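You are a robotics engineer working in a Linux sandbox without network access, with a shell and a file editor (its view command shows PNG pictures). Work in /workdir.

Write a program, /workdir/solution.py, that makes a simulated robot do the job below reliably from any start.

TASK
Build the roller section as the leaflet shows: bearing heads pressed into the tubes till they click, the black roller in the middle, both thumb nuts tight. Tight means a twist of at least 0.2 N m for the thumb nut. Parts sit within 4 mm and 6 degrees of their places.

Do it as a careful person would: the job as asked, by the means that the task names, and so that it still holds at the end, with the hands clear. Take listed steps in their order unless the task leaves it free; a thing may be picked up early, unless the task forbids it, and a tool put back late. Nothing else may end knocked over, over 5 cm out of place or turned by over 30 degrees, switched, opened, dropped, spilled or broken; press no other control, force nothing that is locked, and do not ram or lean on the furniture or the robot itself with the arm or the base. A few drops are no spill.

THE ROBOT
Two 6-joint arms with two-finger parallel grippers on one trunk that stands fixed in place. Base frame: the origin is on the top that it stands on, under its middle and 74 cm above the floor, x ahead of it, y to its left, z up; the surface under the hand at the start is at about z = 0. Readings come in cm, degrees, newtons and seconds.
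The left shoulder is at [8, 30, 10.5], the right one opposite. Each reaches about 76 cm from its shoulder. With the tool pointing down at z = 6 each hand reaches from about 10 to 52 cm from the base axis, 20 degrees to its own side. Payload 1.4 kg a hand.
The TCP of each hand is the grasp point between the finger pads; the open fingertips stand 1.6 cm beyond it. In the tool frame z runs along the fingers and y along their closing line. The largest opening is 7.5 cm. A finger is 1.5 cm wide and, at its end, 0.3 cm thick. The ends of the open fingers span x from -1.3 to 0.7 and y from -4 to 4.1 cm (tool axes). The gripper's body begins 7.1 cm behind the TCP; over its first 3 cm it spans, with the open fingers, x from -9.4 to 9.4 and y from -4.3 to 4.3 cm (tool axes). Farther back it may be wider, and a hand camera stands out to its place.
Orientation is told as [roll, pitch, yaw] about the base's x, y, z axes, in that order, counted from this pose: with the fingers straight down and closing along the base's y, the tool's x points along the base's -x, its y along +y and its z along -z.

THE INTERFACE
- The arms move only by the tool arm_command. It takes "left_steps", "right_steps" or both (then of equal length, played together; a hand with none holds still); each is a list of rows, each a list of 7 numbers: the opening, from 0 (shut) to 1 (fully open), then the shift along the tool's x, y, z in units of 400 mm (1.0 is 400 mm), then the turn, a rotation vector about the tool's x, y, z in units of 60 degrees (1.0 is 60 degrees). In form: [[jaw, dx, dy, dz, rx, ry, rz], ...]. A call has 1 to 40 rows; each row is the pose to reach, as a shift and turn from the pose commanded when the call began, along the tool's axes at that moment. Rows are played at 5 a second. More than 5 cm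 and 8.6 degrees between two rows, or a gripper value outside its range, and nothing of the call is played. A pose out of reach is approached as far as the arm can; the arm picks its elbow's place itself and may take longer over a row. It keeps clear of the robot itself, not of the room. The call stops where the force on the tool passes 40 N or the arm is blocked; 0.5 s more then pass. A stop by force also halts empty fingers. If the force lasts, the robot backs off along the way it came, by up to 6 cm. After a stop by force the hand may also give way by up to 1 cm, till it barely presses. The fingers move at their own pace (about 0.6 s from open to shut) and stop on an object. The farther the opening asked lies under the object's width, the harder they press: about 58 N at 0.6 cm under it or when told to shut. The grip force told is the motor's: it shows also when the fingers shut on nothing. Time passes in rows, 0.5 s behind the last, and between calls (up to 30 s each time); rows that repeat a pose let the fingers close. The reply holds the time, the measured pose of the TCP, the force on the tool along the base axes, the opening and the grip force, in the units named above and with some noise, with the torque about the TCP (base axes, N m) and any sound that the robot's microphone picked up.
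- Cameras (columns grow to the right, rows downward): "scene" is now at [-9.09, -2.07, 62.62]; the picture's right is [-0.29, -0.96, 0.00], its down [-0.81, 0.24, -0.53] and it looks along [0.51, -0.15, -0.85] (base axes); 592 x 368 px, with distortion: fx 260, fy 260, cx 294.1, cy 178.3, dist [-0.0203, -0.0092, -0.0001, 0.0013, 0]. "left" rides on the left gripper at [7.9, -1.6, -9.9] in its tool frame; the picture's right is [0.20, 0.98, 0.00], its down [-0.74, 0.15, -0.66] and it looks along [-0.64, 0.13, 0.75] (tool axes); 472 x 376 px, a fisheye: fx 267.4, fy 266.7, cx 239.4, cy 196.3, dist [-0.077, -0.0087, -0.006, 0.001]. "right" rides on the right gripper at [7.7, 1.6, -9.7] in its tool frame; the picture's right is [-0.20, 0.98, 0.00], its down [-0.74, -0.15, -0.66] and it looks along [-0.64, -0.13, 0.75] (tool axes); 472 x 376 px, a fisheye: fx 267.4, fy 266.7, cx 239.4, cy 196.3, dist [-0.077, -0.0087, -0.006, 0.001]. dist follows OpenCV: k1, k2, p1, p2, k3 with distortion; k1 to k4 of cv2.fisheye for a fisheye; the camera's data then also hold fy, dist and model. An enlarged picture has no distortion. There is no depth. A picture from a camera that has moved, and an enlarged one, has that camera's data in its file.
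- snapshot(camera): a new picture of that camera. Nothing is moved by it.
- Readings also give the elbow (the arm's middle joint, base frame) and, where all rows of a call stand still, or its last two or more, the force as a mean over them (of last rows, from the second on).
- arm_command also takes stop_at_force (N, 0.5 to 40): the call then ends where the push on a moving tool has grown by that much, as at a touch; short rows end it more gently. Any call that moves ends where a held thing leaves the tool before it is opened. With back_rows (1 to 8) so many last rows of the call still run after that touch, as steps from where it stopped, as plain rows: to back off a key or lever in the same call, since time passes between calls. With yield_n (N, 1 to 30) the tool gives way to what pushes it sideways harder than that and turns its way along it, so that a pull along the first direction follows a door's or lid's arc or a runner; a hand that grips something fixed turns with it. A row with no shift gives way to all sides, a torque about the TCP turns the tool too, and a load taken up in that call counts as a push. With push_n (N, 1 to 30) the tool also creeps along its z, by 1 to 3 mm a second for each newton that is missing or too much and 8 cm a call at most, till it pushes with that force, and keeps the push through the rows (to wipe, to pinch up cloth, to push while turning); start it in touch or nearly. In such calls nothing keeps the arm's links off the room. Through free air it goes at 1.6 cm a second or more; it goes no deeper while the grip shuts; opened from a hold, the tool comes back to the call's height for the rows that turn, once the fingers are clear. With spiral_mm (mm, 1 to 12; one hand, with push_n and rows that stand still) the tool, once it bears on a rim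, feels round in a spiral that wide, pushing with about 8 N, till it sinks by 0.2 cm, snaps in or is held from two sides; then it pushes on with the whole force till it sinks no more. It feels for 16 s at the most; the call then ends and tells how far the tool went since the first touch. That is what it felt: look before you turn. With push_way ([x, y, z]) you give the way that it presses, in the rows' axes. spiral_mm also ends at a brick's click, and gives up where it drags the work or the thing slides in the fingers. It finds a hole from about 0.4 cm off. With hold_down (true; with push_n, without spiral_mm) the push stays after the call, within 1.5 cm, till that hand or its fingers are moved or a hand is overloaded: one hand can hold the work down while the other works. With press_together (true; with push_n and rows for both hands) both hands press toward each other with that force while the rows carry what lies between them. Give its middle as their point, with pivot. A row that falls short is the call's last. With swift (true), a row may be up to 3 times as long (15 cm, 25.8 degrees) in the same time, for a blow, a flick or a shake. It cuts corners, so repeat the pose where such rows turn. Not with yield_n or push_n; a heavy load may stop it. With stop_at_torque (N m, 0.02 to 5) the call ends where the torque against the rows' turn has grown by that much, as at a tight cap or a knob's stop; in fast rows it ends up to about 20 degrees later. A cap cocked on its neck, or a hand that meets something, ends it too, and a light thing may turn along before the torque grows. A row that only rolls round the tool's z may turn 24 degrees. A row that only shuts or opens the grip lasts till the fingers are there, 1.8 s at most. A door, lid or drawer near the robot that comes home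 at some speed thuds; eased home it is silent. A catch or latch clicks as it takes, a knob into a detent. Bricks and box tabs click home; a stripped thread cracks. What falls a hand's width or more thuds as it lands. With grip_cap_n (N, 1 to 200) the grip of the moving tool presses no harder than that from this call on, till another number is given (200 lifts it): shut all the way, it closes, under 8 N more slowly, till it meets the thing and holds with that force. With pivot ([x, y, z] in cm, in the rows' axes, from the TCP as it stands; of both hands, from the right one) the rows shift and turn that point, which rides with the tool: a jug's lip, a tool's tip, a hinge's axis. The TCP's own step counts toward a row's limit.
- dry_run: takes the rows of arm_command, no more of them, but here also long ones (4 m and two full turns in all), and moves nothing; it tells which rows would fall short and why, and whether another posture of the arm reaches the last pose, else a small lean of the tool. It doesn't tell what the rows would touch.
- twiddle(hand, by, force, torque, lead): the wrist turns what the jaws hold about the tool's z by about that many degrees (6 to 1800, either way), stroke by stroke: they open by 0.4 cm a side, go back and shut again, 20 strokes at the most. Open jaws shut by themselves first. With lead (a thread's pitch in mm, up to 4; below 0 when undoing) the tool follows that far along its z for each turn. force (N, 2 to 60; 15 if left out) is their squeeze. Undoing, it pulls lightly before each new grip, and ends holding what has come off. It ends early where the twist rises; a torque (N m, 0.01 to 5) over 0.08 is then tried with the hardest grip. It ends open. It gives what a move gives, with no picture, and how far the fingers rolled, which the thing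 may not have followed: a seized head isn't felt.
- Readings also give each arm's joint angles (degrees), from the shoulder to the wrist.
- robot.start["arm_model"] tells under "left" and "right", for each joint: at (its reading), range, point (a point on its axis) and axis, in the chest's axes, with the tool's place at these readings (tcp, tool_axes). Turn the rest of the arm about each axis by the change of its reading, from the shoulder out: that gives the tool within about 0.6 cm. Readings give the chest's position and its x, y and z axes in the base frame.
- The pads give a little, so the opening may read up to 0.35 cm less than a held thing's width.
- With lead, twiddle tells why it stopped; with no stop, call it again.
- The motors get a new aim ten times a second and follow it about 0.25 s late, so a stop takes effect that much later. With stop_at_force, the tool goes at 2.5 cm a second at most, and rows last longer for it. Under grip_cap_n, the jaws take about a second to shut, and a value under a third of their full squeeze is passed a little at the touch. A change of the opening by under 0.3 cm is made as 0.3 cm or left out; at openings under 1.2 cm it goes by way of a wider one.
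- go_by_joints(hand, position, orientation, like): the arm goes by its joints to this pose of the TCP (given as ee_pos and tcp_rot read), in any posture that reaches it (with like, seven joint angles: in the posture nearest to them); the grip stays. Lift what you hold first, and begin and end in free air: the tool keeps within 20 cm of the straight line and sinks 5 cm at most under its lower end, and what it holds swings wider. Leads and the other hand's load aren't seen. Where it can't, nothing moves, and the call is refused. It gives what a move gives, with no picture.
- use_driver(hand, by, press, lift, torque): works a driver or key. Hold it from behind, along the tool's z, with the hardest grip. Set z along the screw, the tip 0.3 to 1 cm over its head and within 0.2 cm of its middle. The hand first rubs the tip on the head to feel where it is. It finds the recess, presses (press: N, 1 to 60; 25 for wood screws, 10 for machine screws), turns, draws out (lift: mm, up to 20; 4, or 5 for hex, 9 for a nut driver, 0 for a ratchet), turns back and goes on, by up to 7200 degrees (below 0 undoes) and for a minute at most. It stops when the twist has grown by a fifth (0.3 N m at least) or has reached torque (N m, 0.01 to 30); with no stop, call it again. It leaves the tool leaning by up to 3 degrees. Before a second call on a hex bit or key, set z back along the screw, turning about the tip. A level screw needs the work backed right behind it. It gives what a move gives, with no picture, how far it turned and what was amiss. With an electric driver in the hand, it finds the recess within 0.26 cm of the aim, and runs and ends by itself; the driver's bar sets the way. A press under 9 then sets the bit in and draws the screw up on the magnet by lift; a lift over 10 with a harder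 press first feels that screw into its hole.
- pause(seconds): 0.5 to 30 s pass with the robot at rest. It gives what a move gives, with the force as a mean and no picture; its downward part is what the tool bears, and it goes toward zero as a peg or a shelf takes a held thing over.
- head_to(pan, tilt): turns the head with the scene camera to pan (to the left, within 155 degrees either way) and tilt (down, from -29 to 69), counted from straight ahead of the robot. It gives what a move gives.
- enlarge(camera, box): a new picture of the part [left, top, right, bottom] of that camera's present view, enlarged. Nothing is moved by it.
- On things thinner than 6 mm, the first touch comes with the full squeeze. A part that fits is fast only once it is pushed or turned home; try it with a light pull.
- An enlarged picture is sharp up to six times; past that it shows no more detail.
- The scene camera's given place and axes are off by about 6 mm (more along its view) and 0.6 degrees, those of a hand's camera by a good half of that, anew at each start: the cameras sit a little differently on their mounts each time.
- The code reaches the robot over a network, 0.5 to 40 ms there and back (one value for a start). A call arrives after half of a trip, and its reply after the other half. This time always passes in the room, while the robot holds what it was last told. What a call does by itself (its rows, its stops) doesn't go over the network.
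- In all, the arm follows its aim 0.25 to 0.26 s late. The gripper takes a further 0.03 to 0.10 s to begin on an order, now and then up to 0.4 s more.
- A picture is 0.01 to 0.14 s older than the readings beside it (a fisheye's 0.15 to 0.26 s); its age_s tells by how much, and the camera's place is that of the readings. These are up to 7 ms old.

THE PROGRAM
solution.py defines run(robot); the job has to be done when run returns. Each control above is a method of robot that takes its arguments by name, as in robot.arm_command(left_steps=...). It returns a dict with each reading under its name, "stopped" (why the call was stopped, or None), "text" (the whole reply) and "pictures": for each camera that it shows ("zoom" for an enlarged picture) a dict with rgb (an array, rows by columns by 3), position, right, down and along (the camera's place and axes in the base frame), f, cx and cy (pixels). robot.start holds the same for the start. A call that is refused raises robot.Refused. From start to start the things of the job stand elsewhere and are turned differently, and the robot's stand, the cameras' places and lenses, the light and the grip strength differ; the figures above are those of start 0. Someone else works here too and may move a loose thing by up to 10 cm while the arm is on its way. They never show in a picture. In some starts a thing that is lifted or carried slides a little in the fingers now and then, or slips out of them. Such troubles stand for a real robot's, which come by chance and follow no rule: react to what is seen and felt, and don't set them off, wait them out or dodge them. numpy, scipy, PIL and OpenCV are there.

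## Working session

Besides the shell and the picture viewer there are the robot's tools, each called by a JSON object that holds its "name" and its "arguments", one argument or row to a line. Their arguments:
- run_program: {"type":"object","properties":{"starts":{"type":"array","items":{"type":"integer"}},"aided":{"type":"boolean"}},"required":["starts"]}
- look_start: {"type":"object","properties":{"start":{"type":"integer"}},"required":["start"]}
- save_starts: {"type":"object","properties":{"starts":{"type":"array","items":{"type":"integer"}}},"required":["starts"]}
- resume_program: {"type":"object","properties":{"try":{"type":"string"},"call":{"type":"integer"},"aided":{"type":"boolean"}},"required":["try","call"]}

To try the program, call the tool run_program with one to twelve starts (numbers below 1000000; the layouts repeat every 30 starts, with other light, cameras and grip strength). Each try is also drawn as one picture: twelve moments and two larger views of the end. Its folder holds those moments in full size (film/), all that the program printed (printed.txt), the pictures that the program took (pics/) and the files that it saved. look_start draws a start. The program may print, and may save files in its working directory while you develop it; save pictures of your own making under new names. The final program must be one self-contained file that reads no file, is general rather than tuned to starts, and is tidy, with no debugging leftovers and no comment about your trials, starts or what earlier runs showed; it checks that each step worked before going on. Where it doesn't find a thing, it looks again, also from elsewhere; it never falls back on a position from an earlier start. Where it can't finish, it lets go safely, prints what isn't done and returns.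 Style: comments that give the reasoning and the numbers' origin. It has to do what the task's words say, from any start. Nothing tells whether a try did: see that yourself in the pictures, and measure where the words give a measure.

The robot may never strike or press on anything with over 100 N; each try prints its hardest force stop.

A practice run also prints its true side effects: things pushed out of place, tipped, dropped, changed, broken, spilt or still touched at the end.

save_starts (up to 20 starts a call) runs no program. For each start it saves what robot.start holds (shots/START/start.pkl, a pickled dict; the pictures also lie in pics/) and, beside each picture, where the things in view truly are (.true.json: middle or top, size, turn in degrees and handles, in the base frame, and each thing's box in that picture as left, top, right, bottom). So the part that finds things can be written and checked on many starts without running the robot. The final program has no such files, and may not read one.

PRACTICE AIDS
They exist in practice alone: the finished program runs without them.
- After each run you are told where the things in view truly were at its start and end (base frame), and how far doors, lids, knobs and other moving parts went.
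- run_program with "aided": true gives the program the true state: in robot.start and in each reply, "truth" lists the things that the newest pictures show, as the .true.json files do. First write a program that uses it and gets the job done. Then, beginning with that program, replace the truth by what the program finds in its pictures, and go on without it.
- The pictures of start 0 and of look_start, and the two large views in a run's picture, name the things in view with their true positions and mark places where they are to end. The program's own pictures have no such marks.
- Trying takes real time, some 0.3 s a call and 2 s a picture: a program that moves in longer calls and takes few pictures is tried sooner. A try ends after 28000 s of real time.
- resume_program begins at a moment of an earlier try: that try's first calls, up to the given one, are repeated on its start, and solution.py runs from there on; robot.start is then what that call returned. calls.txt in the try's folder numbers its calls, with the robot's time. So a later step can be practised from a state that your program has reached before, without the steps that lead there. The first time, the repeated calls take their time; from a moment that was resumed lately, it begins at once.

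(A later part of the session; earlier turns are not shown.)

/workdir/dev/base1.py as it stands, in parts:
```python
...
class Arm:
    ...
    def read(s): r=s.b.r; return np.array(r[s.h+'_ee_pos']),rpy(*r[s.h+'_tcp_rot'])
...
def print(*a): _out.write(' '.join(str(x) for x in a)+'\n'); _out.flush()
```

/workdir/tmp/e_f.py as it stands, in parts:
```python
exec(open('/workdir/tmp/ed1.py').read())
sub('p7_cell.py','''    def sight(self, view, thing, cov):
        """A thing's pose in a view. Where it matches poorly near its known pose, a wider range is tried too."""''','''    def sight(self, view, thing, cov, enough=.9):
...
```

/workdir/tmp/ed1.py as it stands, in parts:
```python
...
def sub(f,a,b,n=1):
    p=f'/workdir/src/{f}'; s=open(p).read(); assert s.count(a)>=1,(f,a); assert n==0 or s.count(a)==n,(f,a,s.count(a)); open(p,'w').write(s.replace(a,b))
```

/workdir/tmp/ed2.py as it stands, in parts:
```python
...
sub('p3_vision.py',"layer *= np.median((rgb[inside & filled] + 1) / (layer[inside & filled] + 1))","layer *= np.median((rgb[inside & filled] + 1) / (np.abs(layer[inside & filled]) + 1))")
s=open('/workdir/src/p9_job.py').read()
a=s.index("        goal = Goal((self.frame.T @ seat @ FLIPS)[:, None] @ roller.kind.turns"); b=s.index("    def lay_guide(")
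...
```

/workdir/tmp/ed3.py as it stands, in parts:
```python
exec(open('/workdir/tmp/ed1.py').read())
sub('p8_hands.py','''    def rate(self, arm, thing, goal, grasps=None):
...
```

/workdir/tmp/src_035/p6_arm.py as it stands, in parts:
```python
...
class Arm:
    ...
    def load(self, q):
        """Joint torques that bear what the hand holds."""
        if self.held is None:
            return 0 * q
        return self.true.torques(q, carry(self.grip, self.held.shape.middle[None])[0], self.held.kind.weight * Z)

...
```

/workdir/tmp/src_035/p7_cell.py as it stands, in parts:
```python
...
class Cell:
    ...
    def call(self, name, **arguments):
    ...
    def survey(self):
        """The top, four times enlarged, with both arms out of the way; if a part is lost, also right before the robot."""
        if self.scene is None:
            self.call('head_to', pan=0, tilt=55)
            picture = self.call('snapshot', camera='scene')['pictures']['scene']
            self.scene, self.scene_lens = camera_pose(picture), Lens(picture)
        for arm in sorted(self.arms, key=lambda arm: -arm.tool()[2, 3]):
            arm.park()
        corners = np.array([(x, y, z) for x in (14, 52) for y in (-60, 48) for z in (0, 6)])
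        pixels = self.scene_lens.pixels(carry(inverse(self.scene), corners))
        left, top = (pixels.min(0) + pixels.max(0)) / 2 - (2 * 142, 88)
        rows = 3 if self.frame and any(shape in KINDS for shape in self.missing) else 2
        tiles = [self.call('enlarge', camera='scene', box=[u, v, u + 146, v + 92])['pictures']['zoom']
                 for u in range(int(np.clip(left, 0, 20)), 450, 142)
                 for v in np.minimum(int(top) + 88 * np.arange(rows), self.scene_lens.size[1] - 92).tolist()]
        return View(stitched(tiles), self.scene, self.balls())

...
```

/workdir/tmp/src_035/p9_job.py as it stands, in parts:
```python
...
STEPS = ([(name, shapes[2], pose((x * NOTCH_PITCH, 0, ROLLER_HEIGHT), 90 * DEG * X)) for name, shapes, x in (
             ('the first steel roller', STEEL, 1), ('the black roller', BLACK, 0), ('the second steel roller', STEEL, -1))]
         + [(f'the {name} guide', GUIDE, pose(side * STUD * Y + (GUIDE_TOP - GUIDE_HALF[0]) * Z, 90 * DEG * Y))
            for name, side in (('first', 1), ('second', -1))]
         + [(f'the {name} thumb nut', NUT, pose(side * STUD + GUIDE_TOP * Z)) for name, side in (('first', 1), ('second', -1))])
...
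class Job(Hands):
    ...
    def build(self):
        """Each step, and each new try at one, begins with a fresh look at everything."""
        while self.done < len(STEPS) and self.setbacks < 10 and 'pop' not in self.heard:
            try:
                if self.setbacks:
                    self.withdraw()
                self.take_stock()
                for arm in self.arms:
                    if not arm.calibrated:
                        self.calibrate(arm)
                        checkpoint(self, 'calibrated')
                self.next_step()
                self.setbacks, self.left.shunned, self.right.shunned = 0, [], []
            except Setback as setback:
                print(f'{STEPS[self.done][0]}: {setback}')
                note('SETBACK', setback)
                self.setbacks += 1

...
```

```bash
cd /workdir; cat src/p3*.py src/p4*.py
```

```text
# ---------------------------------------------------------------- pictures

def camera_pose(picture):
    T = pose(picture['position'])
    T[:3, :3] = Rotation.from_matrix(np.array([picture[k] for k in ('right', 'down', 'along')]).T).as_matrix()
    return T


class Lens:
    """Maps points in a camera's frame to pixels."""

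    def __init__(self, picture):
        self.focal = np.array([picture['f'], picture.get('fy', picture['f'])])
        self.centre = np.array([picture['cx'], picture['cy']])
        self.dist = picture.get('dist')
        self.fisheye = picture.get('model') == 'fisheye'
        self.size = np.array(picture['rgb'].shape[1::-1])

    def pixels(self, points):
        flat = points[..., :2] / np.maximum(points[..., 2:], .1)
        radius = norm(flat)[..., None] + 1e-9
        if self.fisheye:
            off = np.arctan(radius)
            flat = flat * off * np.polyval([*self.dist[::-1], 1], off * off) / radius
        elif self.dist is not None:
            flat = flat * np.polyval([self.dist[1], self.dist[0], 1], np.minimum(radius, 2) ** 2)
        return flat * self.focal + self.centre

    def covers(self, pixels, rim=4):
        inside = ((pixels > rim) & (pixels < self.size - 1 - rim)).all(-1)
        # The fisheye's picture ends in a circle of about 255 px.
        return inside & (norm(pixels - self.centre) < 245) if self.fisheye else inside


GAMMA = 2.2


class View:
    """A picture with the true pose of its camera, prepared for matching edges and colours."""
    BINS = 8

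    def __init__(self, picture, T, balls=np.zeros((0, 4))):
        self.lens, self.T, self.balls, self.rgb = Lens(picture), T, balls, picture['rgb']
        red, green, blue = cv2.split(cv2.GaussianBlur(self.rgb.astype(np.float32), (0, 0), 1.2) + 8)
        grey = (red + green + blue) / 3
        # Ratios, so that neither the light's strength nor a shadow matters much.
        light, greenness, untinted = grey / np.median(grey), green / np.maximum(red, blue), np.abs(red - blue) < .3 * grey
        self.colours = {'blue': (blue > 1.45 * red) & (blue > 1.12 * green),
                        'yellow': (red > 1.6 * blue) & (green > 1.4 * blue) & (green > .62 * red),
                        'top': greenness > 1.07, 'dark': (light < .7) & untinted,
                        # Blackened steel may glint or mirror the top; unlike a shadow on the top it is hardly green.
                        'dim': untinted & ((light < .9) & (greenness < 1.12) | (light < .4))}
        # The classes overlap: glare on the top goes down to a greenness of 1.07, grey in a green light up to 1.08.
        self.colours['plain'] = (greenness < 1.095) & ~self.colours['blue'] & (red < 1.6 * blue)
        self.colours['pale'] = self.colours['plain'] & ~self.colours['dark']
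        # Colour counts extra: grey metal and the green top can be equally bright.
        planes, self.light = (cv2.GaussianBlur(np.float32(self.rgb) ** power, (0, 0), .8) for power in (1, GAMMA))
        planes += .6 * (planes - planes.mean(2, keepdims=True))
        self.dx, self.dy = (cv2.Sobel(planes, cv2.CV_32F, i, 1 - i) / 8 for i in (1, 0))
        xx, yy, xy = (np.einsum('ijk,ijk->ij', a, b) for a, b in ((self.dx,) * 2, (self.dy,) * 2, (self.dx, self.dy)))
        strength = np.sqrt((xx + yy + np.hypot(xx - yy, 2 * xy)) / 2)
        self.faint = 2.2 * max(np.percentile(strength, 35), .6)
        facing = np.arctan2(2 * xy, xx - yy) / 2
        edges = cv2.Canny(*((20 * strength * f(facing)).astype(np.int16) for f in (np.cos, np.sin)),
                          20 * self.faint, 32 * self.faint, L2gradient=True) > 0
        bins = facing * self.BINS / np.pi
        self.to_edge = np.stack([cv2.distanceTransform(
            np.uint8(~edges | (np.abs((bins - k + self.BINS / 2) % self.BINS - self.BINS / 2) > .9)), cv2.DIST_L2, 3)
            for k in range(self.BINS)])

    def project(self, T, points):
        return self.lens.pixels(carry(inverse(self.T) @ T, points))

    def scale(self, T):
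        """Pixels per cm at T."""
        return self.lens.focal[0] / norm(T[:3, 3] - self.T[:3, 3])

    def shows(self, T, points, others, near=False):
        """Which points are in the picture and hidden neither by the arms nor by other things."""
        if len(points) > 4000:      # to spare memory
            return np.concatenate([self.shows(T, half, others, near) for half in np.array_split(points, 2)])
        eye, world = self.T[:3, 3], carry(T, points)
        keep = self.lens.covers(self.project(T, points))
        reach, centres = norm(world - eye), self.balls[:, :3] - eye
        along = unit(world - eye) @ centres.T
        keep &= ~((norm(centres) ** 2 - along ** 2 < (1.4 * self.balls[:, 3]) ** 2)
                  & (along > 2 * self.balls[:, 3]) & (along < reach[:, None])).any(1)
        for other in others:
            local = carry(inverse(other.T), np.vstack([eye, world]))
            keep &= ~other.shape.hides(local[0], local[1:], shrink=-.1 if near else .1)
        return keep

    def edges(self, shape, T, others=(), hidden=False):
        """The edge points of a shape at T that should show, and their normals in the picture."""
        points, ways = shape.outline((inverse(T) @ self.T)[:3, 3])
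        keep = slice(None) if hidden else self.shows(T, points, others)
        along = unit(self.project(T, points[keep] + .01 * ways[keep]) - self.project(T, points[keep]))
        return points[keep], along[:, ::-1] * (1, -1)

    def patches(self, shape, T, others=(), hidden=False):
        """The points on the coloured faces of a shape at T that should show, and their colours."""
        eye = (inverse(T) @ self.T)[:3, 3]
        pick = np.flatnonzero(shape.tints.astype(bool))
        pick = pick[::1 + len(pick) // 200]
        pick = pick[~shape.hides(eye, shape.skin[pick] + .05 * unit(eye - shape.skin[pick]), shrink=0)]
        if not hidden:
            pick = pick[self.shows(T, shape.skin[pick], others)]
        return shape.skin[pick], shape.tints[pick]

    def sample(self, maps, pixels, *first):
        u, v = (np.clip(np.rint(pixels[..., i]).astype(int), 0, self.lens.size[i] - 1) for i in (0, 1))
        return maps[(*first, v, u)]

    def bins(self, normals):
        return np.rint(np.arctan2(normals[:, 1], normals[:, 0]) * self.BINS / np.pi).astype(int) % self.BINS

    def colour_share(self, T, points, tints):
        pixels = self.project(T, points)
        return sum(self.sample(self.colours[tint], pixels[..., tints == tint, :]).sum(-1)
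                   for tint in set(tints)) / max(len(tints), 1)

    def offsets(self, pixels, normals, reach):
        """How far along its normal each point lies from the nearest edge of its direction; 99 with none in reach."""
        def profile(image, steps):
            where = pixels[:, None] + steps[..., None] * normals[:, None]
            return cv2.remap(image, np.float32(where), None, cv2.INTER_CUBIC, borderMode=cv2.BORDER_REPLICATE)

        steps = np.arange(-np.ceil(reach) - 1, np.ceil(reach) + 2)
        dx, dy = profile(self.dx, steps), profile(self.dy, steps)
        nx, ny = normals.T[:, :, None, None]
        across, along = norm(dx * nx + dy * ny), norm(dy * nx - dx * ny)
        before, here, after = across[:, :-2], across[:, 1:-1], across[:, 2:]
        peak = (here >= before) & (here > after) & (here > self.faint) & (along[:, 1:-1] < .6 * here)
        peak &= here > .25 * across.max(1, keepdims=True)
        found = np.where(peak, steps[1:-1] + .5 * (after - before) / np.maximum(2 * here - before - after, 1e-6), 99)
        found = found[np.arange(len(found)), np.abs(found).argmin(1)]
        # A lens blurs light, not grey values; in these an edge lies toward its dark side, and dark things look small.
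        steps = np.arange(-11, 12) / 4
        light = profile(self.light, found[:, None] + steps)
        rise = norm(np.float64(light[:, 6:] - light[:, :-6])) ** 8 + 1e-9
        return found + rise @ steps[3:-3] / rise.sum(1)


SURE = .9      # a match of the right thing scores 1 to 1.4, a chance one seldom reaches this


class Sight:
    """A shape's pose as fitted to a picture, with its covariance and the share of edges and colours that agree."""

    def __init__(self, T, cov, edges=0., weakest=0., colour=0., count=0):
        self.T, self.cov, self.edges, self.colour, self.count = T, cov, edges, colour, count
        self.weakest = weakest      # the share among the edges of the direction that agrees least
        self.score = edges + .5 * min(colour, .8)
        self.clear = self.score > SURE or edges > .6        # from close by, steel takes the colour of what it mirrors


def sensitivity(view, T, points, normals):
    """Pixels that each edge point moves along its normal for a step of the pose."""
    moved = view.project(nudged(T, np.vstack([np.zeros(6), 1e-4 * np.eye(6)])), points)
    return np.einsum('kni,ni->nk', moved[1:] - moved[0], normals) / 1e-4


def anneal(view, shape, guess, cov, others):
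    """Search the poses that cov allows for the one whose edges and colours match best, from coarse to fine."""
    root = np.linalg.cholesky(cov)
    blur = max(view.scale(guess) * shape.size / 40, 1.5)
    crowd, best = None, guess
    while True:
        points, normals = view.edges(shape, best, others)
        if len(points) < 8:
            return best
        pick = RANDOM.permutation(len(points))[:90]
        points, normals = points[pick], normals[pick]
        patch, tints = (a[::3] for a in view.patches(shape, best, others))
        # Steps are drawn so that each moves the edges by about the present blur.
        effect = sensitivity(view, best, points, normals) @ root / blur
        stiffness = np.eye(6) + effect.T @ effect / len(points)
        if crowd is None:
            crowd = RANDOM.normal(size=(int(np.clip(60 * np.sqrt(np.linalg.det(stiffness)), 200, 12000)), 6))
            crowd[0] = 0
        else:
            steps = RANDOM.normal(size=(400, 6)) @ np.linalg.cholesky(np.linalg.inv(stiffness)).T
            crowd = np.vstack([crowd, crowd[RANDOM.integers(len(crowd), size=400)] + .6 * steps])
        poses = nudged(guess, crowd @ root.T)
        near = view.sample(view.to_edge, view.project(poses, points), view.bins(normals))
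        merit = (1 / (1 + (near / blur) ** 2)).mean(1) + .4 * view.colour_share(poses, patch, tints)
        order = np.argsort(.002 * norm(crowd) ** 2 - merit)
        crowd, best = crowd[order[:25]], poses[order[0]]
        if blur < 1.2:
            return best
        blur *= .78


def fit(view, shape, guess, cov, others=(), search=True):
    """The most likely pose of a shape in a view, given a guess with its covariance."""
    T = anneal(view, shape, guess, cov, others) if search else guess
    prior = np.linalg.inv(cov)
    # Edges are found to about 0.4 px, and the shapes are true to about 0.015 cm.
    noise = np.hypot(.4, .015 * view.scale(T))
    for width in noise * np.array([4, 3, 2.5, 2, 2, 2]):
        points, normals = view.edges(shape, T, others)
        if len(points) < 8:
            return Sight(guess, cov)
        miss = view.offsets(view.project(T, points), normals, 2 * width)
        effect = sensitivity(view, T, points, normals)
        # Neighbouring points err together, so all of them count as 30 at the most.
        weight = np.maximum(1 - (miss / (2 * width)) ** 2, 0) ** 2 * min(1, 30 / len(points)) / noise ** 2
        known = prior + effect.T @ (weight[:, None] * effect)
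        T = nudged(T, np.linalg.solve(known, effect.T @ (weight * miss) - prior @ gap(T, guess)))
    # Seen edge-on, a ring shrinks to a line; points that fall together count as one.
    agree, pixels = 1 / (1 + (miss / (2 * noise)) ** 4), view.project(T, points)
    counts = 1 / (cdist(pixels, pixels) < .15 * view.scale(T)).sum(1)
    shares = np.linalg.eigvals(np.linalg.solve((counts * normals.T) @ normals + np.eye(2), (counts * agree * normals.T) @ normals))
    return Sight(T, np.linalg.inv(known), np.average(agree, weights=counts), shares.real.min(),
                 view.colour_share(T, *view.patches(shape, T, others)), len(points))


TOP_COLOUR = np.array([98, 124, 100])


def stitched(tiles, focal=1000):
    """One picture from enlarged tiles that share a camera pose."""
    lenses = [Lens(tile) for tile in tiles]
    corners = np.array([(np.array([(0, 0), lens.size - 1]) - lens.centre) / lens.focal for lens in lenses]) * focal
    centre = -np.floor(corners.min((0, 1)))
    size = np.ceil(corners.max((0, 1)) + centre).astype(int)
    rgb, filled = np.zeros((size[1], size[0], 3), np.float32), np.zeros(size[::-1], bool)
    for tile, lens in zip(tiles, lenses):
        grow = focal / lens.focal
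        warp = np.c_[np.diag(grow), centre - grow * lens.centre], tuple(size), None
        layer = cv2.warpAffine(np.float32(tile['rgb']), *warp, cv2.INTER_CUBIC, cv2.BORDER_REPLICATE)
        inside = cv2.warpAffine(np.ones(lens.size[::-1], np.uint8), *warp, cv2.INTER_NEAREST) > 0
        if (inside & filled).any():     # each tile has its own exposure
            layer *= np.median((rgb[inside & filled] + 1) / (np.abs(layer[inside & filled]) + 1))
        rgb[~filled] = layer[~filled]
        filled |= inside
    rgb *= TOP_COLOUR / np.median(rgb, (0, 1))      # the top fills most of it: this undoes the light's cast
    return {'rgb': np.uint8(np.clip(rgb, 0, 255)), 'f': focal, 'cx': centre[0], 'cy': centre[1]}


# ---------------------------------------------------------------- an arm's geometry

JOINTS = [0, 1, 3, 4, 5, 6]     # the third of the seven readings is no joint
STRETCHED = np.array([0, 0, 90, 0, 90, 0]) * DEG    # readings with the upper arm upright and all else level
AXES = np.array([Z, Y, Y, Y, Z, X])
LEVEL_TOOL = spin(Y, 90 * DEG)
OPEN = 7.5


def finger_balls():
    """Balls (x, y, z, radius) that fill one finger, y counted from its pad; a wedge that widens toward -x."""
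    balls = []
    for z in (1.44, .9, .3, -.3, -1., -1.7, -2.6, -3.6, -4.7, -5.8, -6.8):
        radius = np.interp(z, (-6.8, -1.6, 1.4), (1.35, .33, .16))
        back = np.interp(z, (-6.8, -3.8, -1.6, 0, 1.4), (-9.4, -4.6, -2.3, -1.2, -.65))
        count = int(np.ceil((.7 - back) / max(2 * radius, .55)))
        balls += [(x, radius, z, radius) for x in np.linspace(back + radius, .7 - radius, count)]
    return np.array(balls)


FINGER = finger_balls()
PALM = np.array([(x, y, -8.4, 1.4) for x in np.linspace(-8.2, -.4, 4) for y in np.linspace(-3.1, 3.1, 4)]
                + [(-4.4, 0, -12, 3.3), (-4.4, 0, -15.5, 3.6), (-8, 0, -11.5, 2.)])


class Chain:
    """Closed-form kinematics of an arm: a waist, three parallel hinges, a side swing and a roll."""

    def __init__(self, start, hand):
        model = start['arm_model'][hand]
        points = np.vstack([np.array(model['point'])[JOINTS], model['tcp']]) + start['chest position']
        axes = unit(np.array(model['axis'])[JOINTS])
        for i, change in enumerate(STRETCHED - np.array(model['at'])[JOINTS] * DEG):
            turn = spin(axes[i], change)
            points[i + 1:] = carry(turn, points[i + 1:] - points[i]) + points[i]
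            axes[i + 1:] = carry(turn, axes[i + 1:])
        # The arms mirror each other, so some joints count the other way.
        self.signs = np.sign(np.sum(axes * AXES, 1))
        self.limits = np.sort((np.array(model['range'])[JOINTS] * DEG - STRETCHED[:, None]) * self.signs[:, None])
        self.foot = pose(points[0] * (X + Y))
        wrist = np.array([points[4, 0], points[0, 1], points[3, 2]])
        self.links = np.diff([self.foot[:3, 3], *points[1:4], wrist, points[6]], axis=0) * (X + Z)
        tool = self.tool_reading(start, hand)
        self.mount = inverse(tool) @ camera_pose(start['pictures'][hand])
        eye = self.mount[:3, 3]
        self.stalk = np.array([(*(eye - 1.2 * self.mount[:3, 2]), 1.7)]
                              + [(*p, .9) for p in between(eye - 2 * Z, (-2, 0, -13), 2.)])

    @staticmethod
    def tool_reading(reply, hand):
        T = pose(reply[hand + '_ee_pos'])
        T[:3, :3] = Rotation.from_euler('xyz', reply[hand + '_tcp_rot'], degrees=True).as_matrix() * (-1, 1, -1)
        return T

    def frames(self, q):
        """The frames behind the six joints, and the tool's."""
        T, out = self.foot, []
        for i, (link, axis) in enumerate(zip([0 * Z, *self.links[:4], 0 * Z], AXES)):
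            T = T @ pose(link, np.multiply.outer(q[..., i], axis))
            out.append(T)
        return out + [T @ pose(self.links[4]) @ LEVEL_TOOL]

    def forward(self, q):
        return self.frames(q)[-1]

    def backward(self, T):
        """Joint angles for tool poses, elbow up; NaN out of reach. Limits are not looked at."""
        T = inverse(self.foot) @ T
        R = T[..., :3, :3] @ LEVEL_TOOL[:3, :3].T
        wrist = T[..., :3, 3] - R @ self.links[4]
        waist = np.arctan2(wrist[..., 1], wrist[..., 0])
        M = spin(Z, -waist)[..., :3, :3] @ R
        pitch = np.arctan2(-M[..., 2, 0], M[..., 0, 0])
        # In the arm's plane, as complex numbers x - iz, a turn about y is a multiplication.
        shoulder, upper, fore, last = self.links[:4] @ (1, 0, -1j)
        goal = norm(wrist[..., :2]) - 1j * wrist[..., 2] - last * np.exp(1j * pitch) - shoulder
        cosine = (abs(goal) ** 2 - abs(upper) ** 2 - abs(fore) ** 2) / (2 * abs(upper * fore))
        elbow = np.where(abs(cosine) < .995, np.arccos(np.clip(cosine, -1, 1)), np.nan) - np.angle(fore / upper)
        lean = np.angle(goal * np.conj(upper + fore * np.exp(1j * elbow)))
        return np.stack([waist, lean, elbow, pitch - lean - elbow, np.arcsin(np.clip(M[..., 1, 0], -1, 1)),
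                         np.arctan2(-M[..., 1, 2], M[..., 1, 1])], -1)

    def slack(self, q):
        """The angle left to the nearest joint limit; negative beyond one."""
        return np.nan_to_num(np.minimum(q - self.limits[:, 0], self.limits[:, 1] - q).min(-1), nan=-9)

    def torques(self, q, point, force, twist=0 * Z):
        """Joint torques (N m) that make the hand exert a twist (N m), and a force at a point of the tool frame."""
        frames = self.frames(q)
        at = carry(frames[6], np.array([point], float))[..., 0, :]
        return np.stack([np.sum(T[..., :3, :3] @ axis * (np.cross((at - T[..., :3, 3]) / 100, force) + twist), -1)
                         for T, axis in zip(frames, AXES)], -1)

    def hand_balls(self, width):
        finger = FINGER + (0, width / 2, 0, 0)
        return np.vstack([finger, finger * (1, -1, 1, 1), PALM, self.stalk])

    def balls(self, q, width):
        """Balls (x, y, z, radius) that fill the fingers, the palm and the links, in that order."""
        frames = self.frames(q)
        parts = [(frames[6], self.hand_balls(width)),
                 (frames[3], np.array([(0, 0, 0, 4.3), (4, 0, 1, 4), (7.4, 0, 4, 3.8), (7.4, 0, 7, 3.8)])),
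                 (frames[2], np.array([(0, 0, 0, 5)] + [(x, 0, 5.5, 4.2) for x in range(3, 23, 4)])),
                 (frames[1], np.array([(0, 0, z, 4.8) for z in range(20, -4, -4)]))]
        return np.concatenate([np.concatenate([carry(T, b[:, :3]), np.broadcast_to(b[:, 3:], q.shape[:-1] + (len(b), 1))], -1)
                               for T, b in parts], -2)
```

```bash
cd /workdir; cat src/p5_*.py src/p5b*.py; cat dev/dbg.py; cat tmp/ed1.py
```

```text
# ---------------------------------------------------------------- finding things in the survey

class Thing:
    def __init__(self, shape, T):
        self.shape, self.T = shape, T
        self.cradles = []       # of a board: where tubes can lie on it, in its own frame

    @property
    def kind(self):
        return KINDS.get(self.shape)

    @property
    def name(self):
        return self.kind.name if self.kind else 'frame'

    def distance(self, points):
        return self.shape.distance(carry(inverse(self.T), points))

    def bounds(self):
        middle, half = self.middle(), np.abs(self.T[:3, :3]) @ (self.shape.high - self.shape.low) / 2
        return middle - half, middle + half

    def skin(self):
        return carry(self.T, self.shape.skin)

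    def sunk(self, other):
        """Whether it lies deeper in another thing than an error of sight explains."""
        return other.distance(self.skin()).min() < -.7

    def middle(self):
        return carry(self.T, self.shape.middle[None])[0]


GRID_STEP = .25
GRID = np.stack(np.meshgrid(np.arange(-10, 70, GRID_STEP), np.arange(-85, 70, GRID_STEP), indexing='ij'), -1)
TOP_AREA = np.array([(2, -68), (57, 52)])      # the part of the top that is searched


def attitudes(tilts, step, turn=360, rolls=(0,)):
    """Orientations in which a thing may lie: its z axis tilted and turned about the vertical, in degrees."""
    return [spin(Z, yaw * DEG) @ spin(Y, tilt * DEG) @ spin(Z, roll * DEG) for tilt in tilts for roll in rolls
            for yaw in (np.arange(0, turn, step) if tilt % 180 else [0])]


def resting(shape, attitude, place, floor):
    """The pose with the shape's middle over a place and its lowest point on a floor."""
    points = carry(attitude, np.vstack([shape.points, shape.skin]))
    middle = carry(attitude, shape.middle[None])[0]
    return shifted(attitude, np.r_[place[:2] - middle[:2], floor - points[:, 2].min()])


def match_map(view, shape, ways, floor, known):
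    """For each orientation and each place of the grid, how well the shape's edges and colours match there.

    The picture is first laid onto the level plane through the shape's middle. In that plane the shape looks
    the same all over a block of 14 cm, so one template serves a whole block.
    """
    eye, level = view.T[:3, 3], floor + Thing(shape, resting(shape, ways[0], 0 * Z, 0)).middle()[2]
    pixels = view.project(pose(level * Z), np.dstack([GRID, 0 * GRID[..., 0]]))
    blur = view.lens.focal[0] / (1.25 * eye[2]) * (.13 + .008 * shape.size)
    maps = np.float32(1 / (1 + (view.sample(view.to_edge, pixels, slice(None)) / blur) ** 2))
    colour = view.sample(view.colours[next(filter(None, shape.tints))], pixels) & view.lens.covers(pixels)
    spots = np.argwhere(colour)
    colour[tuple(spots.T)] = view.shows(pose(level * Z), np.c_[GRID[colour], np.zeros(len(spots))], known, near=True)
    stands_out = np.float32(colour) - cv2.blur(np.float32(colour), (int(2 * shape.size / GRID_STEP),) * 2)
    side = int(14 / GRID_STEP)
    windows = np.lib.stride_tricks.sliding_window_view(np.concatenate([maps, stands_out[None]]), (side, side), (1, 2))
    scores = np.zeros((len(ways),) + colour.shape, np.float16)
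    first, last = ((TOP_AREA - GRID[0, 0]) / GRID_STEP).astype(int)
    for i in range(first[0], last[0], side):
        for j in range(first[1], last[1], side):
            if colour[i - 4:i + side + 4, j - 4:j + side + 4].sum() < 30:
                continue
            place = GRID[i + side // 2, j + side // 2]
            for k, way in enumerate(ways):
                T = resting(shape, way, place, floor)
                points, normals = view.edges(shape, T, hidden=True)
                patch = view.patches(shape, T, hidden=True)[0]
                # The edges across the main direction count as much as those along it, or any straight rim would match.
                main, bins = np.abs(normals @ np.linalg.eigh(normals.T @ normals)[1][:, 1]) > .7, view.bins(normals)
                for points, layers in ((points[main], bins[main]), (points[~main], bins[~main]), (patch, [view.BINS] * len(patch))):
                    pick = np.linspace(0, len(points) - 1, min(len(points), 32)).astype(int)
                    rays = carry(T, points[pick]) - eye
                    cells = ((eye + rays * (level - eye[2]) / rays[:, 2:])[:, :2] - place) / GRID_STEP + (i, j)
                    cells = np.clip(np.rint(cells).astype(int), 0, np.array(windows.shape[1:3]) - 1)
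                    found = windows[np.array(layers, int)[pick], cells[:, 0], cells[:, 1]]
                    scores[k, i:i + side, j:j + side] += .5 * found.sum(0) / max(len(pick), 1)
    return scores


def find(view, shape, ways, count, known, cov, floor=BOARD_TOP / 2):
    """Up to `count` things of a shape in the view, best first, leaving out what is known already."""
    scores = match_map(view, shape, ways, floor, known)
    best = np.float32(scores.max(0))
    peaks = np.argwhere((best >= cv2.dilate(best, np.ones((7, 7)))) & (best > .5))
    things = []
    for rank, (i, j) in enumerate(peaks[np.argsort(-best[tuple(peaks.T)])][:2 * count + 5]):
        near, tried, top = scores[:, i - 2:i + 3, j - 2:j + 3].max((1, 2)), [], 0
        for k in np.argsort(-near):
            # The map tells little of how a small thing lies, so at the best places many ways are tried.
            enough = len(tried) >= (30 if rank < count and top < SURE + .15 else 4)
            if not enough and near[k] > near.max() - .25 and all(norm(gap(ways[k], way)) > 10 * DEG for way in tried):
                tried.append(ways[k])
                sight = fit(view, shape, resting(shape, ways[k], GRID[i, j], floor), cov, known)
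                thing = Thing(shape, sight.T)
                shown = sight.count / len(view.edges(shape, sight.T, hidden=True)[0])
                thing.score, thing.cov = (sight.score - .5 * (sight.edges - sight.weakest)) * shown ** .2, sight.cov
                if not any(thing.sunk(other) for other in known if BOARD not in (shape, other.shape)):
                    things.append(thing)
                    top = max(top, thing.score)
    found, twins = [], [other for other in known if other.shape is shape]
    for thing in sorted(things, key=lambda thing: -thing.score):
        # What fills the same part of the picture as a known twin or a better match is the same thing.
        if view.shows(np.eye(4), 2 * thing.skin() - view.T[:3, 3], twins + found).mean() > .5:
            found.append(thing)
    return found[:count]


def laid_flat(T, eye):
    """A pose moved along the line of sight onto the top, and made level."""
    return pose(eye + (T[:3, 3] - eye) * eye[2] / (eye[2] - T[2, 3]), np.arctan2(T[1, 0], T[0, 0]) * Z)


def level(view, flats, things):
    """Correct the camera's pose, given to 0.6 cm and 0.6 degrees, so that the flat things stand on the top."""
    def residuals(step):
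        out = [step / np.repeat([.6, .6 * DEG], 3)]
        for thing in flats:
            T = nudged(view.T, step) @ inverse(view.T) @ thing.T
            root = np.linalg.cholesky((thing.cov + spread(.05, .2))[2:5, 2:5])
            out.append(np.linalg.solve(root, [T[2, 3], -T[1, 2], T[0, 2]]))
        return np.concatenate(out)

    camera = nudged(view.T, least_squares(residuals, np.zeros(6), loss='soft_l1').x)
    for thing in things:
        thing.T = camera @ inverse(view.T) @ thing.T
    for thing in flats:
        thing.T = laid_flat(thing.T, camera[:3, 3])
    view.T = camera


def set_down(thing, eye, supports):
    """A picture tells a distance poorly: move the thing along the line of sight, up to 2.5 cm, till it rests."""
    ray = unit(thing.middle() - eye)
    points = carry(thing.T, np.vstack([thing.shape.points, thing.shape.skin]))
    shifts = np.arange(-2.5, 2.5, .05)
    moved = points + np.multiply.outer(shifts, ray)[:, None]
    free = np.min([moved[..., 2]] + [support.distance(moved) for support in supports], (0, 2)) > 0
    touches = shifts[:-1][free[:-1] & ~free[1:]]
    if len(touches):
        thing.T = shifted(thing.T, min(touches, key=abs) * ray)


# ---------------------------------------------------------------- the loose parts and how to hold them

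ANY_TURN = spin(Z, np.arange(0, 360, 15) * DEG)


class Grasps:
    """Tool poses in a thing's frame, with the thing's width there and how poor a hold each gives."""

    def __init__(self, poses, widths, costs):
        self.poses, self.widths, self.costs = np.array(poses), np.array(widths), np.array(costs)

    def only(self, keep):
        return Grasps(self.poses[keep], self.widths[keep], self.costs[keep])


def grasps_on(shape, seats, tilts):
    """Grasps across the z axis at seats (z, width, roll, cost), where no other step of the shape is in the way.

    Tilt 0 comes from +z; a positive tilt lowers the camera's side. A narrow thing may be held nearer to the
    fingertips, which are 1.6 cm beyond the TCP; these have to pass the axis of a round one.
    """
    rows, depths = [], np.array([0, .35, .7, 1, 1.3] + [1.6, 2] * (not shape.round.any()))
    for z, width, roll, cost in seats:
        finger = FINGER + (0, width / 2 + .03, 0, 0)
        balls = np.vstack([finger, finger * (1, -1, 1, 1), PALM + (0, 0, 0, .5)])
        for tilt in tilts:
            poses = spin(Z, roll * DEG) @ pose(z * Z, (180 - tilt) * DEG * Y) @ pose(np.outer(-depths, Z))
            free = (shape.distance(carry(poses @ pose(.25 * Z), balls[:, :3])) > balls[:, 3]).all(1)
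            rows += [(poses[i], width, cost + .8 * depths[i] ** 2) for i in np.flatnonzero(free)[:1 if width > 4.8 else None]]
    return Grasps(*zip(*rows))


class Kind:
    """A sort of loose part: its weight, the ways it may lie, its turns onto itself about z, and its grasps.

    `rests` are the ways in which it may be put down on the bare top, each with a cost if it could roll.
    """

    def __init__(self, name, shape, weight, ways, rests, seats, tilts, turns=ANY_TURN):
        self.name, self.weight, self.ways, self.rests, self.turns = name, weight, ways, rests, turns
        self.grasps = grasps_on(shape, seats, tilts)
        self.doubt = spread((.7, .7, .6), 3 if shape.size > 10 else 11)     # of a match in the survey


ALL_ROUND = np.arange(-170, 181, 10)
ACROSS = ALL_ROUND[np.abs(np.abs(ALL_ROUND) - 90) <= 40]
FLIPS = spin(X, np.array([0, np.pi]))
HEAD_WEIGHT = .3
KINDS = {
    HEAD: Kind('bearing head', HEAD, HEAD_WEIGHT, attitudes((0, 35, 77, 132, 180), 30),
               [([pose()], 0), (attitudes((77,), 90), 8)],
               [(1.75, 2 * AXLE_RADIUS, 0, 0), (FLANGE / 2, 5, 0, 1), (-.8, 4.48, 0, 1)], ALL_ROUND),
    NUT: Kind('thumb nut', NUT, .1, attitudes(range(0, 181, 30), 30),
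              [([pose()], 0), (attitudes((90,), 90), 8)], [(1.25, 2 * NUT_RADIUS, 0, 0)], ALL_ROUND),
    GUIDE: Kind('side guide', GUIDE, 1., attitudes((90,), 3, 180, (0, 90)), [(attitudes((90,), 45, 180), 0)],
                [(z, width, roll, (z / 5) ** 2) for z in (-6, -3.75, -2, 0, 2, 3.75, 6)
                 for width, roll in ((1.8, 0), (2.4, 90))], ACROSS, spin(Z, np.array([0, np.pi])))}
for name, shapes, weight in (('steel tube', STEEL, 2.9), ('black tube', BLACK, 1.5)):
    for heads, shape in enumerate(shapes):
        KINDS[shape] = Kind(name, shape, weight + heads * HEAD_WEIGHT, attitudes((90, 0), 5, 360 if heads == 1 else 180),
                            [(attitudes((90,), 90), 6)],
                            [(z, 2 * TUBE_RADIUS, 0, (z / 3.5) ** 2) for z in np.arange(-4.5, 5, 1.5)], ACROSS)


# ---- development only
import pickle as _pk, time as _tm, traceback as _tb
np.set_printoptions(precision=2,suppress=True,linewidth=220)
_out=open('out.txt','w'); _S={'t':0,'n':0,'truth':None,'p':0}; _LOG=[]; _VIEWS=[]; _FITS=[]
def note(*a):
    _out.write(f"[{_S['n']}|{_S['t']:.0f}] "+' '.join(f'{x:.2f}' if isinstance(x,(float,np.floating)) else str(x) for x in a)+'\n'); _out.flush()
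class _Proxy:
    def __init__(s,robot): s._r=robot; s.start=robot.start; s.Refused=robot.Refused; _LOG.append(('start',{},_strip(robot.start))); _S['truth']=robot.start.get('truth')
    def __getattr__(s,name):
        def f(**k):
            _S['n']+=1
            try: r=getattr(s._r,name)(**k)
            except s.Refused as e:
                note('REFUSED',name,str(e)[:300]); _LOG.append((name,k,{'refused':str(e)})); raise
            _S['t']=r.get('time_s',_S['t']); _S['truth']=r.get('truth',_S['truth']); _LOG.append((name,k,_strip(r)))
            ex=[l for l in r['text'].split('\n') if l and not l.startswith(('left_','right_','time_s','chest','head pan')) and 'joints allow a turn' not in l]
            _S['p']+=len(r.get('pictures') or {})
            if name not in('snapshot','enlarge') and ex and not (len(ex)==1 and len(ex[0])<0): note('  >',name,' / '.join(ex)[:400])
            return r
        return f
def _strip(r): return {k:({c:{a:(b.shape if a=='rgb' else b) for a,b in p.items()} for c,p in v.items()} if k=='pictures' else v) for k,v in r.items()}
_vi=View.__init__
def _vinit(s,picture,T,balls=np.zeros((0,4))):
    _vi(s,picture,T,balls); s.id=len(_VIEWS); p=dict(picture)
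    if 'position' not in p: cv2.imwrite(f'survey{s.id}.png',p['rgb'][...,::-1]); p['rgb']=f'survey{s.id}.png'
    else: p['rgb']=_S['p']
    _VIEWS.append((p,T,balls.astype(np.float32)))
View.__init__=_vinit
for _k,_l in (('STEEL',STEEL),('BLACK',BLACK)):
    for _i,_s in enumerate(_l): _s.key=f'{_k}[{_i}]'
for _k in ('FRAME','HEAD','GUIDE','NUT','BOARD','BLOCK','STUD_END','LEAFLET','LEAFLET_FOOT'): globals()[_k].key=_k
def true_of(thing,T=None):
    m=carry(thing.T if T is None else T,thing.shape.middle[None])[0]; n={'steel tube':'steel','black tube':'rubber'}.get(thing.kind.name,thing.kind.name) if thing.kind else 'roller frame'
    c=[t for t in _S['truth'] or [] if n in t['name'] and 'centre' in t]
    return (min(c,key=lambda t:norm(np.array(t['centre'])-m)),m) if c else (None,m)
def true_error(thing,T=None):
    t,m=true_of(thing,T)
    return '' if t is None else f"err{(m-t['centre']).round(2)} t{t['tilt']}"
class _P(_pk.Pickler):
    def persistent_id(s,o):
        if isinstance(o,Shape) and hasattr(o,'key'): return o.key
        if isinstance(o,_Proxy): return 'robot'
def checkpoint(job,label=''):
    r=job.reply; job.reply={k:v for k,v in r.items() if k!='pictures'}; note('CHECKPOINT',label)
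    with open(f"ck{_S['n']}.pkl",'wb') as f: _P(f).dump(job)
    job.reply=r
def restore(robot,blob):
    import io,base64,zlib
    class U(_pk.Unpickler):
        def persistent_load(s,k): return robot if k=='robot' else eval(k)
        def find_class(s,m,n): return globals()[n] if isinstance(globals().get(n),type) and not m.startswith(('numpy','scipy')) else super().find_class(m,n)
    return U(io.BytesIO(zlib.decompress(base64.b64decode(blob)))).load()
import sys as _sys,types as _ty
_m=_sys.modules['_sol']=_ty.ModuleType('_sol')
for _k,_v in list(globals().items()):
    if isinstance(_v,type) and _v.__module__==globals().get('__name__','builtins'): _v.__module__='_sol'; setattr(_m,_k,_v)
def _name(shape):
    if isinstance(shape,Assembly): return f'ASM({len(shape.parts)-1})'
    return getattr(shape,'key',None) or next((k for k,v in globals().items() if v is shape),None)
_fit=fit
def fit(view,shape,guess,cov,others=(),search=True):
    s=_fit(view,shape,guess,cov,others,search)
    if isinstance(_VIEWS[view.id][0]['rgb'],int): _FITS.append(dict(view=view.id,n=_S['n'],shape=_name(shape),guess=guess,cov=cov,others=[(_name(o.shape),o.T) for o in others],T=s.T,edges=s.edges,colour=s.colour,count=s.count,search=search))
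    return s
_EXTRA={'follow':[]}
_follow=Arm.follow
def _f(s,path,pace=1.,force=0*Z):
    w0=s.way.copy(); _follow(s,path,pace,force); q=s.q()
    _EXTRA['follow'].append(dict(n=_S['n'],hand=s.hand,q0=path[0],goal=path[-1],q=q,way=s.way.copy(),way0=w0,burden=s.burden(q),load=s.load(q),lag=s.aim-s.motors,trim=s.trim.copy(),pace=pace,force=force,sure=s.aim_sure,
        held=s.held.name if s.held else '',miss=gap(s.true.forward(q),s.true.forward(path[-1])),last=path[-1]-refined(path)[-4:][0],by=_sys._getframe(1).f_code.co_name))
Arm.follow=_f
RESUME=globals().get('RESUME')
_run=run
def run(robot):
    t=_tm.time()
    try: _run(_Proxy(robot))
    except BaseException: note(_tb.format_exc()); print(_tb.format_exc()[-600:])
    finally:
        note('real',_tm.time()-t,'cpu',_tm.process_time()); _pk.dump(dict(log=_LOG,views=_VIEWS,fits=_FITS,extra=_EXTRA),open('dbg.pkl','wb'))
import re
def sub(f,a,b,n=1):
    p=f'/workdir/src/{f}'; s=open(p).read(); assert s.count(a)>=1,(f,a); assert n==0 or s.count(a)==n,(f,a,s.count(a)); open(p,'w').write(s.replace(a,b))
```

```bash
cd /workdir; ls runs | head -20; ls runs | wc -l; ls runs/001*/pics | head -30; ls tmp/*.png | head -50; ls start0/pics; df -h . | tail -1
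```

```text
002_start1
003_start0
004_start0
005_start0
006_start0
007_start0
007_start11
007_start5
008_start0
009_start0
009_start5
010_start0
011_start0
012_start0
012_start13
013_start0
013_start14
013_start17
013_start18
013_start2
100
tmp/m.png
tmp/m1.png
tmp/m2.png
tmp/ma.png
tmp/mb.png
000_left.json
000_left.png
000_right.json
000_right.png
000_scene.json
000_scene.png
/dev/vda        252G  8.2G   73G  11% /ls: cannot access 'runs/001*/pics': No such file or directory
```

```bash
cd /workdir; cat > tmp/ed9.py <<'EOF'
exec(open('/workdir/tmp/ed1.py').read())
sub('p7_cell.py', """        if self.scene is None:
            self.call('head_to', pan=0, tilt=55)
""", """        if self.frame is None:      # till the frame is found, each try looks another way
            self.call('head_to', pan=(0, 20, -20)[self.setbacks % 3], tilt=55)
""")
sub('p9_job.py', """            except Setback as setback:
                print(f'{STEPS[self.done][0]}: {setback}')""", """            except (Setback, ValueError) as setback:    # the latter comes of the NaN for a pose out of reach
                print(f'{STEPS[self.done][0]}: {setback}')""")
sub('p9_job.py', """            except Setback as setback:
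                print(f'clearing up: {setback}')""", """            except (Setback, ValueError) as setback:
                print(f'clearing up: {setback}')""")
EOF
python tmp/ed9.py; grep -n "note(\|checkpoint(\|true_error" src/*.py | wc -l; cat tmp/fake.py | head -80
```

```text
26
exec(open('/workdir/tmp/w.py').read())
import traceback
VERB=len(sys.argv)==2; LOG=[]
_note=note
def note(*a):
    if a[0] in("pick","hover","hand over","plans","strokes","prod"): LOG.append(a)
    if VERB and 'settle' not in str(a[0]) and 'sight' not in str(a[0]): _note(f'[{F.t:.0f}]',*a)
def true_error(*a): return ''
def checkpoint(*a): pass
class Fake:
    Refused=KeyError
    def __init__(s,start):
        s.start=start; s.r=dict(start,stopped=None,text=''); s.t=0; s.n=0
    def put(s,a,q):
        T=a.read.forward(q); s.r=dict(s.r); s.r[a.hand+'_ee_pos']=T[:3,3]; s.r[a.hand+'_tcp_rot']=Rotation.from_matrix(T[:3,:3]*(-1,1,-1)).as_euler('xyz',degrees=True); s.r['heard']=''
    def arm_command(s,left_steps=None,right_steps=None,**k):
        a=c.left if left_steps else c.right; rows=np.array(left_steps or right_steps); s.t+=.5+.2*len(rows); s.n+=1
        T=a.read.forward(a.aim)@pose(rows[-1,1:4]*40,rows[-1,4:]*60*DEG); q=a.read.backward(T); q=q-a.load(q)/STIFFNESS
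        if not s.pushing: s.put(a,q)
        w=rows[-1,0]*OPEN; s.r[a.hand+'_grip_width']=w if w>0 else s.w.get(a.hand,0)-.15 if a.held or sys._getframe(3).f_code.co_name=='jaws' else 0
        if s.pushing: s.r=dict(s.r,heard='snap')
        return s.r
    pushing=False; w={}
    def go_by_joints(s,**k): return s.r
    def pause(s,seconds): s.t+=1; return s.r
FRICTION*=0; LOAD_FRICTION*=0; SAG*=0; PLAY[:]=1e-7
_take=Hands.take
def take(s,arm,thing,grasp,width): F.w[arm.hand]=width; _take(s,arm,thing,grasp,width)
Hands.take=take
_push=Arm.push
def push(s,*a,**k):
    F.pushing=True; r=_push(s,*a,**k); F.pushing=False; return r
Arm.push=push
Cell.sight=lambda s,view,thing,cov,enough=0: Sight(thing.T,cov,1,1,99)
def lay_nut(s,shape,seat):
    tip = s.frame.T @ shifted(seat, (STUD_TOP - GUIDE_TOP) * Z)
    goal = Goal(tip @ KINDS[shape].turns, s.arms, 1.6, off_upright(6))
    arm = s.fetch(s.handiest(shape, goal), goal); T=s.hover(arm, goal); LOG.append(('pick',arm.hand,'deg',0,angle(arm.tool()[:3,2],-Z)/DEG))
    s.press_on(arm,shifted(T,-.6*Z),T,shape.ends); return arm
Job.lay_nut=lay_nut
def stroke(s,arm,path,drags):
    arm.follow(path[:3]); s.held=None; return 2,True
Job.stroke=stroke
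_ps=Job.plan_strokes
def ps(s,nut,T,arms):
    for a in arms: F.w[a.hand]=2.62
    return _ps(s,nut,T,arms)
Job.plan_strokes=ps
def look(s,arm,box=None): F.t+=1; return 1
Cell.look=look
def build(s):
    global c,F
    F=Fake(pickle.load(open(f'/workdir/shots/{s}/start.pkl','rb'))); c=Job(F); th=[]
    for a in c.arms: a.true.foot=nudged(a.read.foot,np.array([.5,0,0,0,-1*DEG,0]))
    for t in truth(s):
        if 'size' not in t: continue
        sh,T=tpose(t)
        if sh is None or any(x.shape is sh and norm(x.T[:3,3]-T[:3,3])<1 for x in th): continue
        if t['tilt']>5 and sh in(HEAD,NUT,GUIDE):
            m=np.array(t['centre']); ax=Z if sh is not GUIDE or t['tilt']<45 else None
            axis=spin(Z,RANDOM.uniform(0,6.3))[:3,0] if sh is not GUIDE else T[:3,2] if t['tilt']>45 else T[:3,1]
            T=pose(m)@spin(axis,t['tilt']*DEG)@pose(-m)@T
        th.append(Thing(sh,T))
    c.frame=[t for t in th if t.shape is FRAME][0]
    if c.frame.T[:3,0]@(1,-.3,0)<0: c.frame.T=c.frame.T@spin(Z,np.pi)
    B=[t for t in th if t.shape is BLACK[0]][0].T[:3,3]*(1,1,0); o=B-(29.9,14,0)
    th=[t for t in th if t.shape is not BOARD]+[Thing(BOARD,pose(o+(37.3,19.8,0))),Thing(BOARD,pose(o+(37.5,-35.5,0))),Thing(BLOCK,pose(o+(43,28,1.2))),Thing(LEAFLET,pose(o+(54.8,-8,0),LEAFLET_LEAN*DEG*Y))]
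    c.things=th; c.missing=[]; c.leaflet=th.pop(); [c.note_cradle(t) for t in th if t.shape in(STEEL[0],BLACK[0])]
    inv=pickle.load(open('/workdir/tmp/inv0.pkl','rb')); c.clutter=[Cloud(b+np.r_[o,0]) for b in inv['clutter']]
    g=np.array([(x,y,0,9.) for x in range(8,50,2) for y in range(-40,40,2)]); c.bare=g
    for a in c.arms: F.put(a,np.array([105*a.side,15,-5,62,0,0])*DEG); a.aim=np.array([105*a.side,15,-5,62,0,0])*DEG
    c.call('pause',seconds=1); return c
def brief():
    o=[]
    for a in LOG:
        if a[0]=='prod': o.append(f'P{a[1][0].upper()}{a[2]:.1f}'); continue
        if a[0]=='strokes': o.append(f'@{a[1][0].upper()}{a[2]:.0f}/{a[3]:.0f}'); continue
        o.append('|' if a[0]=='plans' else f"{dict(pick='^',hover='v').get(a[0],'>>')}{a[1][0].upper()}{a[2].split()[-1][0]}{a[4] if a[0]=='pick' else a[3]:.0f}")
    LOG.clear(); return ' '.join(o)
for s in map(int,sys.argv[1:]):
```

```bash
cd /workdir; ls runs/002_start1/pics runs/003_start0/pics | head -60; ls pics | head; cat runs/002_start1/calls.txt | head -30; python -c "
import pickle
s=pickle.load(open('shots/0/start.pkl','rb')); print(s['text'][:1500])"; cat shots/0/pics/*scene.true.json | head -c 3500
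```

```text
runs/002_start1/pics:
000_left.json
000_left.png
000_right.json
000_right.png
000_scene.json
000_scene.png

runs/003_start0/pics:
000_left.json
000_left.png
000_right.json
000_right.png
000_scene.json
000_scene.png
002_scene.json
002_scene.png
003_zoom.json
003_zoom.png
004_zoom.json
004_zoom.png
005_zoom.json
005_zoom.png
006_zoom.json
006_zoom.png
007_zoom.json
007_zoom.png
time_s: 0.0
left_ee_pos: [39.7, 29.52, 10.62]
left_tcp_rot: [-0.6, 0.8, 0.2]
left_contact_force: [-0.1, -1.1, -0.6]
left_moment: [0.02, -0.02, 0.0]
left_grip_width: 7.49
left_finger_force: 0.0
left_joint angles: [0.5, 25.0, 0.0, 78.3, 77.4, 89.4, 0.7]
left_elbow: [19.2, 29.89, 34.42]
right_ee_pos: [39.77, -29.46, 12.3]
right_tcp_rot: [0.6, 1.0, -0.4]
right_contact_force: [0.7, 0.3, 0.0]
right_moment: [-0.02, 0.01, 0.02]
right_grip_width: 7.49
right_finger_force: 0.0
right_joint angles: [0.5, 25.7, 0.0, 73.6, 81.7, 89.4, 0.9]
right_elbow: [19.41, -29.9, 34.3]
chest position: [-0.01, 0.01, 10.5]
chest axes: [[1.0, 0.0, 0.0], [0.0, 1.0, 0.0], [0.0, 0.0, 1.0]]
head pan, tilt: [-16.7, 57.8]
{"time_s": 0.0, "things": [{"name": "roller frame", "centre": [39.2, -6.9, 4.4], "size": [18.0, 22.5, 8.7], "yaw": -92.0, "tilt": 0, "foot_top_z": [0.0, 8.7], "box": [228, 113, 304, 193]}, {"name": "steel roller tube", "centre": [45.9, 14.6, 3.7], "size": [5.0, 5.0, 13.0], "yaw": 2.0, "tilt": 90, "foot_top_z": [1.0, 6.4], "box": [162, 134, 212, 161]}, {"name": "rubber roller tube", "centre": [29.9, 14.0, 3.7], "size": [5.0, 5.0, 13.0], "yaw": 2.0, "tilt": 90, "foot_top_z": [1.0, 6.4], "box": [165, 176, 222, 209]}, {"name": "steel roller tube", "centre": [37.9, 14.3, 3.7], "size": [5.0, 5.0, 13.0], "yaw": 2.0, "tilt": 90, "foot_top_z": [1.0, 6.4], "box": [163, 154, 216, 184]}, {"name": "side guide", "centre":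 [29.4, -40.9, 2.4], "size": [1.8, 22.5, 2.4], "yaw": 98.0, "tilt": 0, "foot_top_z": [1.2, 3.6], "box": [360, 121, 380, 152]}, {"name": "side guide", "centre": [37.9, -50.7, 2.1], "size": [1.8, 22.5, 2.4], "yaw": 113.0, "tilt": 10, "foot_top_z": [0.0, 4.2], "box": [371, 106, 431, 150]}, {"name": "bearing head", "centre": [48.0, -22.8, 3.1], "size": [5.0, 5.0, 3.8], "yaw": -136.0, "tilt": 0, "foot_top_z": [1.2, 5.1], "box": [299, 112, 314, 126]}, {"name": "bearing head", "centre": [48.1, -34.1, 3.1], "size": [5.0, 5.0, 3.8], "yaw": -168.0, "tilt": 0, "foot_top_z": [1.2, 5.1], "box": [331, 104, 347, 118]}, {"name": "bearing head", "centre": [39.2, -24.6, 3.1], "size": [5.0, 5.0, 3.8], "yaw": -107.0, "tilt": 0, "foot_top_z": [1.2, 5.1], "box": [313, 130, 330, 146]}, {"name": "bearing head", "centre": [38.0, -33.5, 3.1], "size": [5.0, 5.0, 3.8], "yaw": 90.0, "tilt": 0, "foot_top_z": [1.2, 5.1], "box": [341, 127, 359, 142]}, {"name": "bearing head", "centre": [30.0, -25.7, 3.1], "size": [5.0, 5.0, 3.8], "yaw": 90.0, "tilt": 0, "foot_top_z": [1.2, 5.1], "box": [327, 152, 344, 168]}, {"name": "bearing head", "centre": [30.0, -33.5, 3.1], "size": [5.0, 5.0, 3.8], "yaw": 90.0, "tilt": 0, "foot_top_z": [1.2, 5.1], "box": [352, 146, 369, 162]}, {"name": "thumb nut", "centre": [28.9, 34.0, 1.2], "size": [2.7, 2.7, 1.8], "yaw": -170.0, "tilt": 57, "foot_top_z": [-0.7, 3.1], "box": [115, 215, 125, 226]}, {"name": "thumb nut", "centre": [30.1, 24.5, 2.1], "size": [2.7, 2.7, 1.8], "yaw": 92.0, "tilt": 0, "foot_top_z": [1.2, 3.0], "box": [149, 199, 162, 210]}, {"name": "bearing board", "centre": [37.5, -35.5, 0.6], "size": [27.0, 26.0, 1.2], "yaw": -90.0, "tilt": 0, "foot_top_z": [0.0, 1.2], "box": [305, 102, 415, 183]}, {"name": "tube board", "centre": [37.3, 19.8, 1.8], "size": [27.0,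 26.0, 3.6], "yaw": -88.0, "tilt": 0, "foot_top_z": [0.0, 3.6], "box": [125, 136, 231, 239]}]}cat: runs/002_start1/calls.txt: No such file or directory
```

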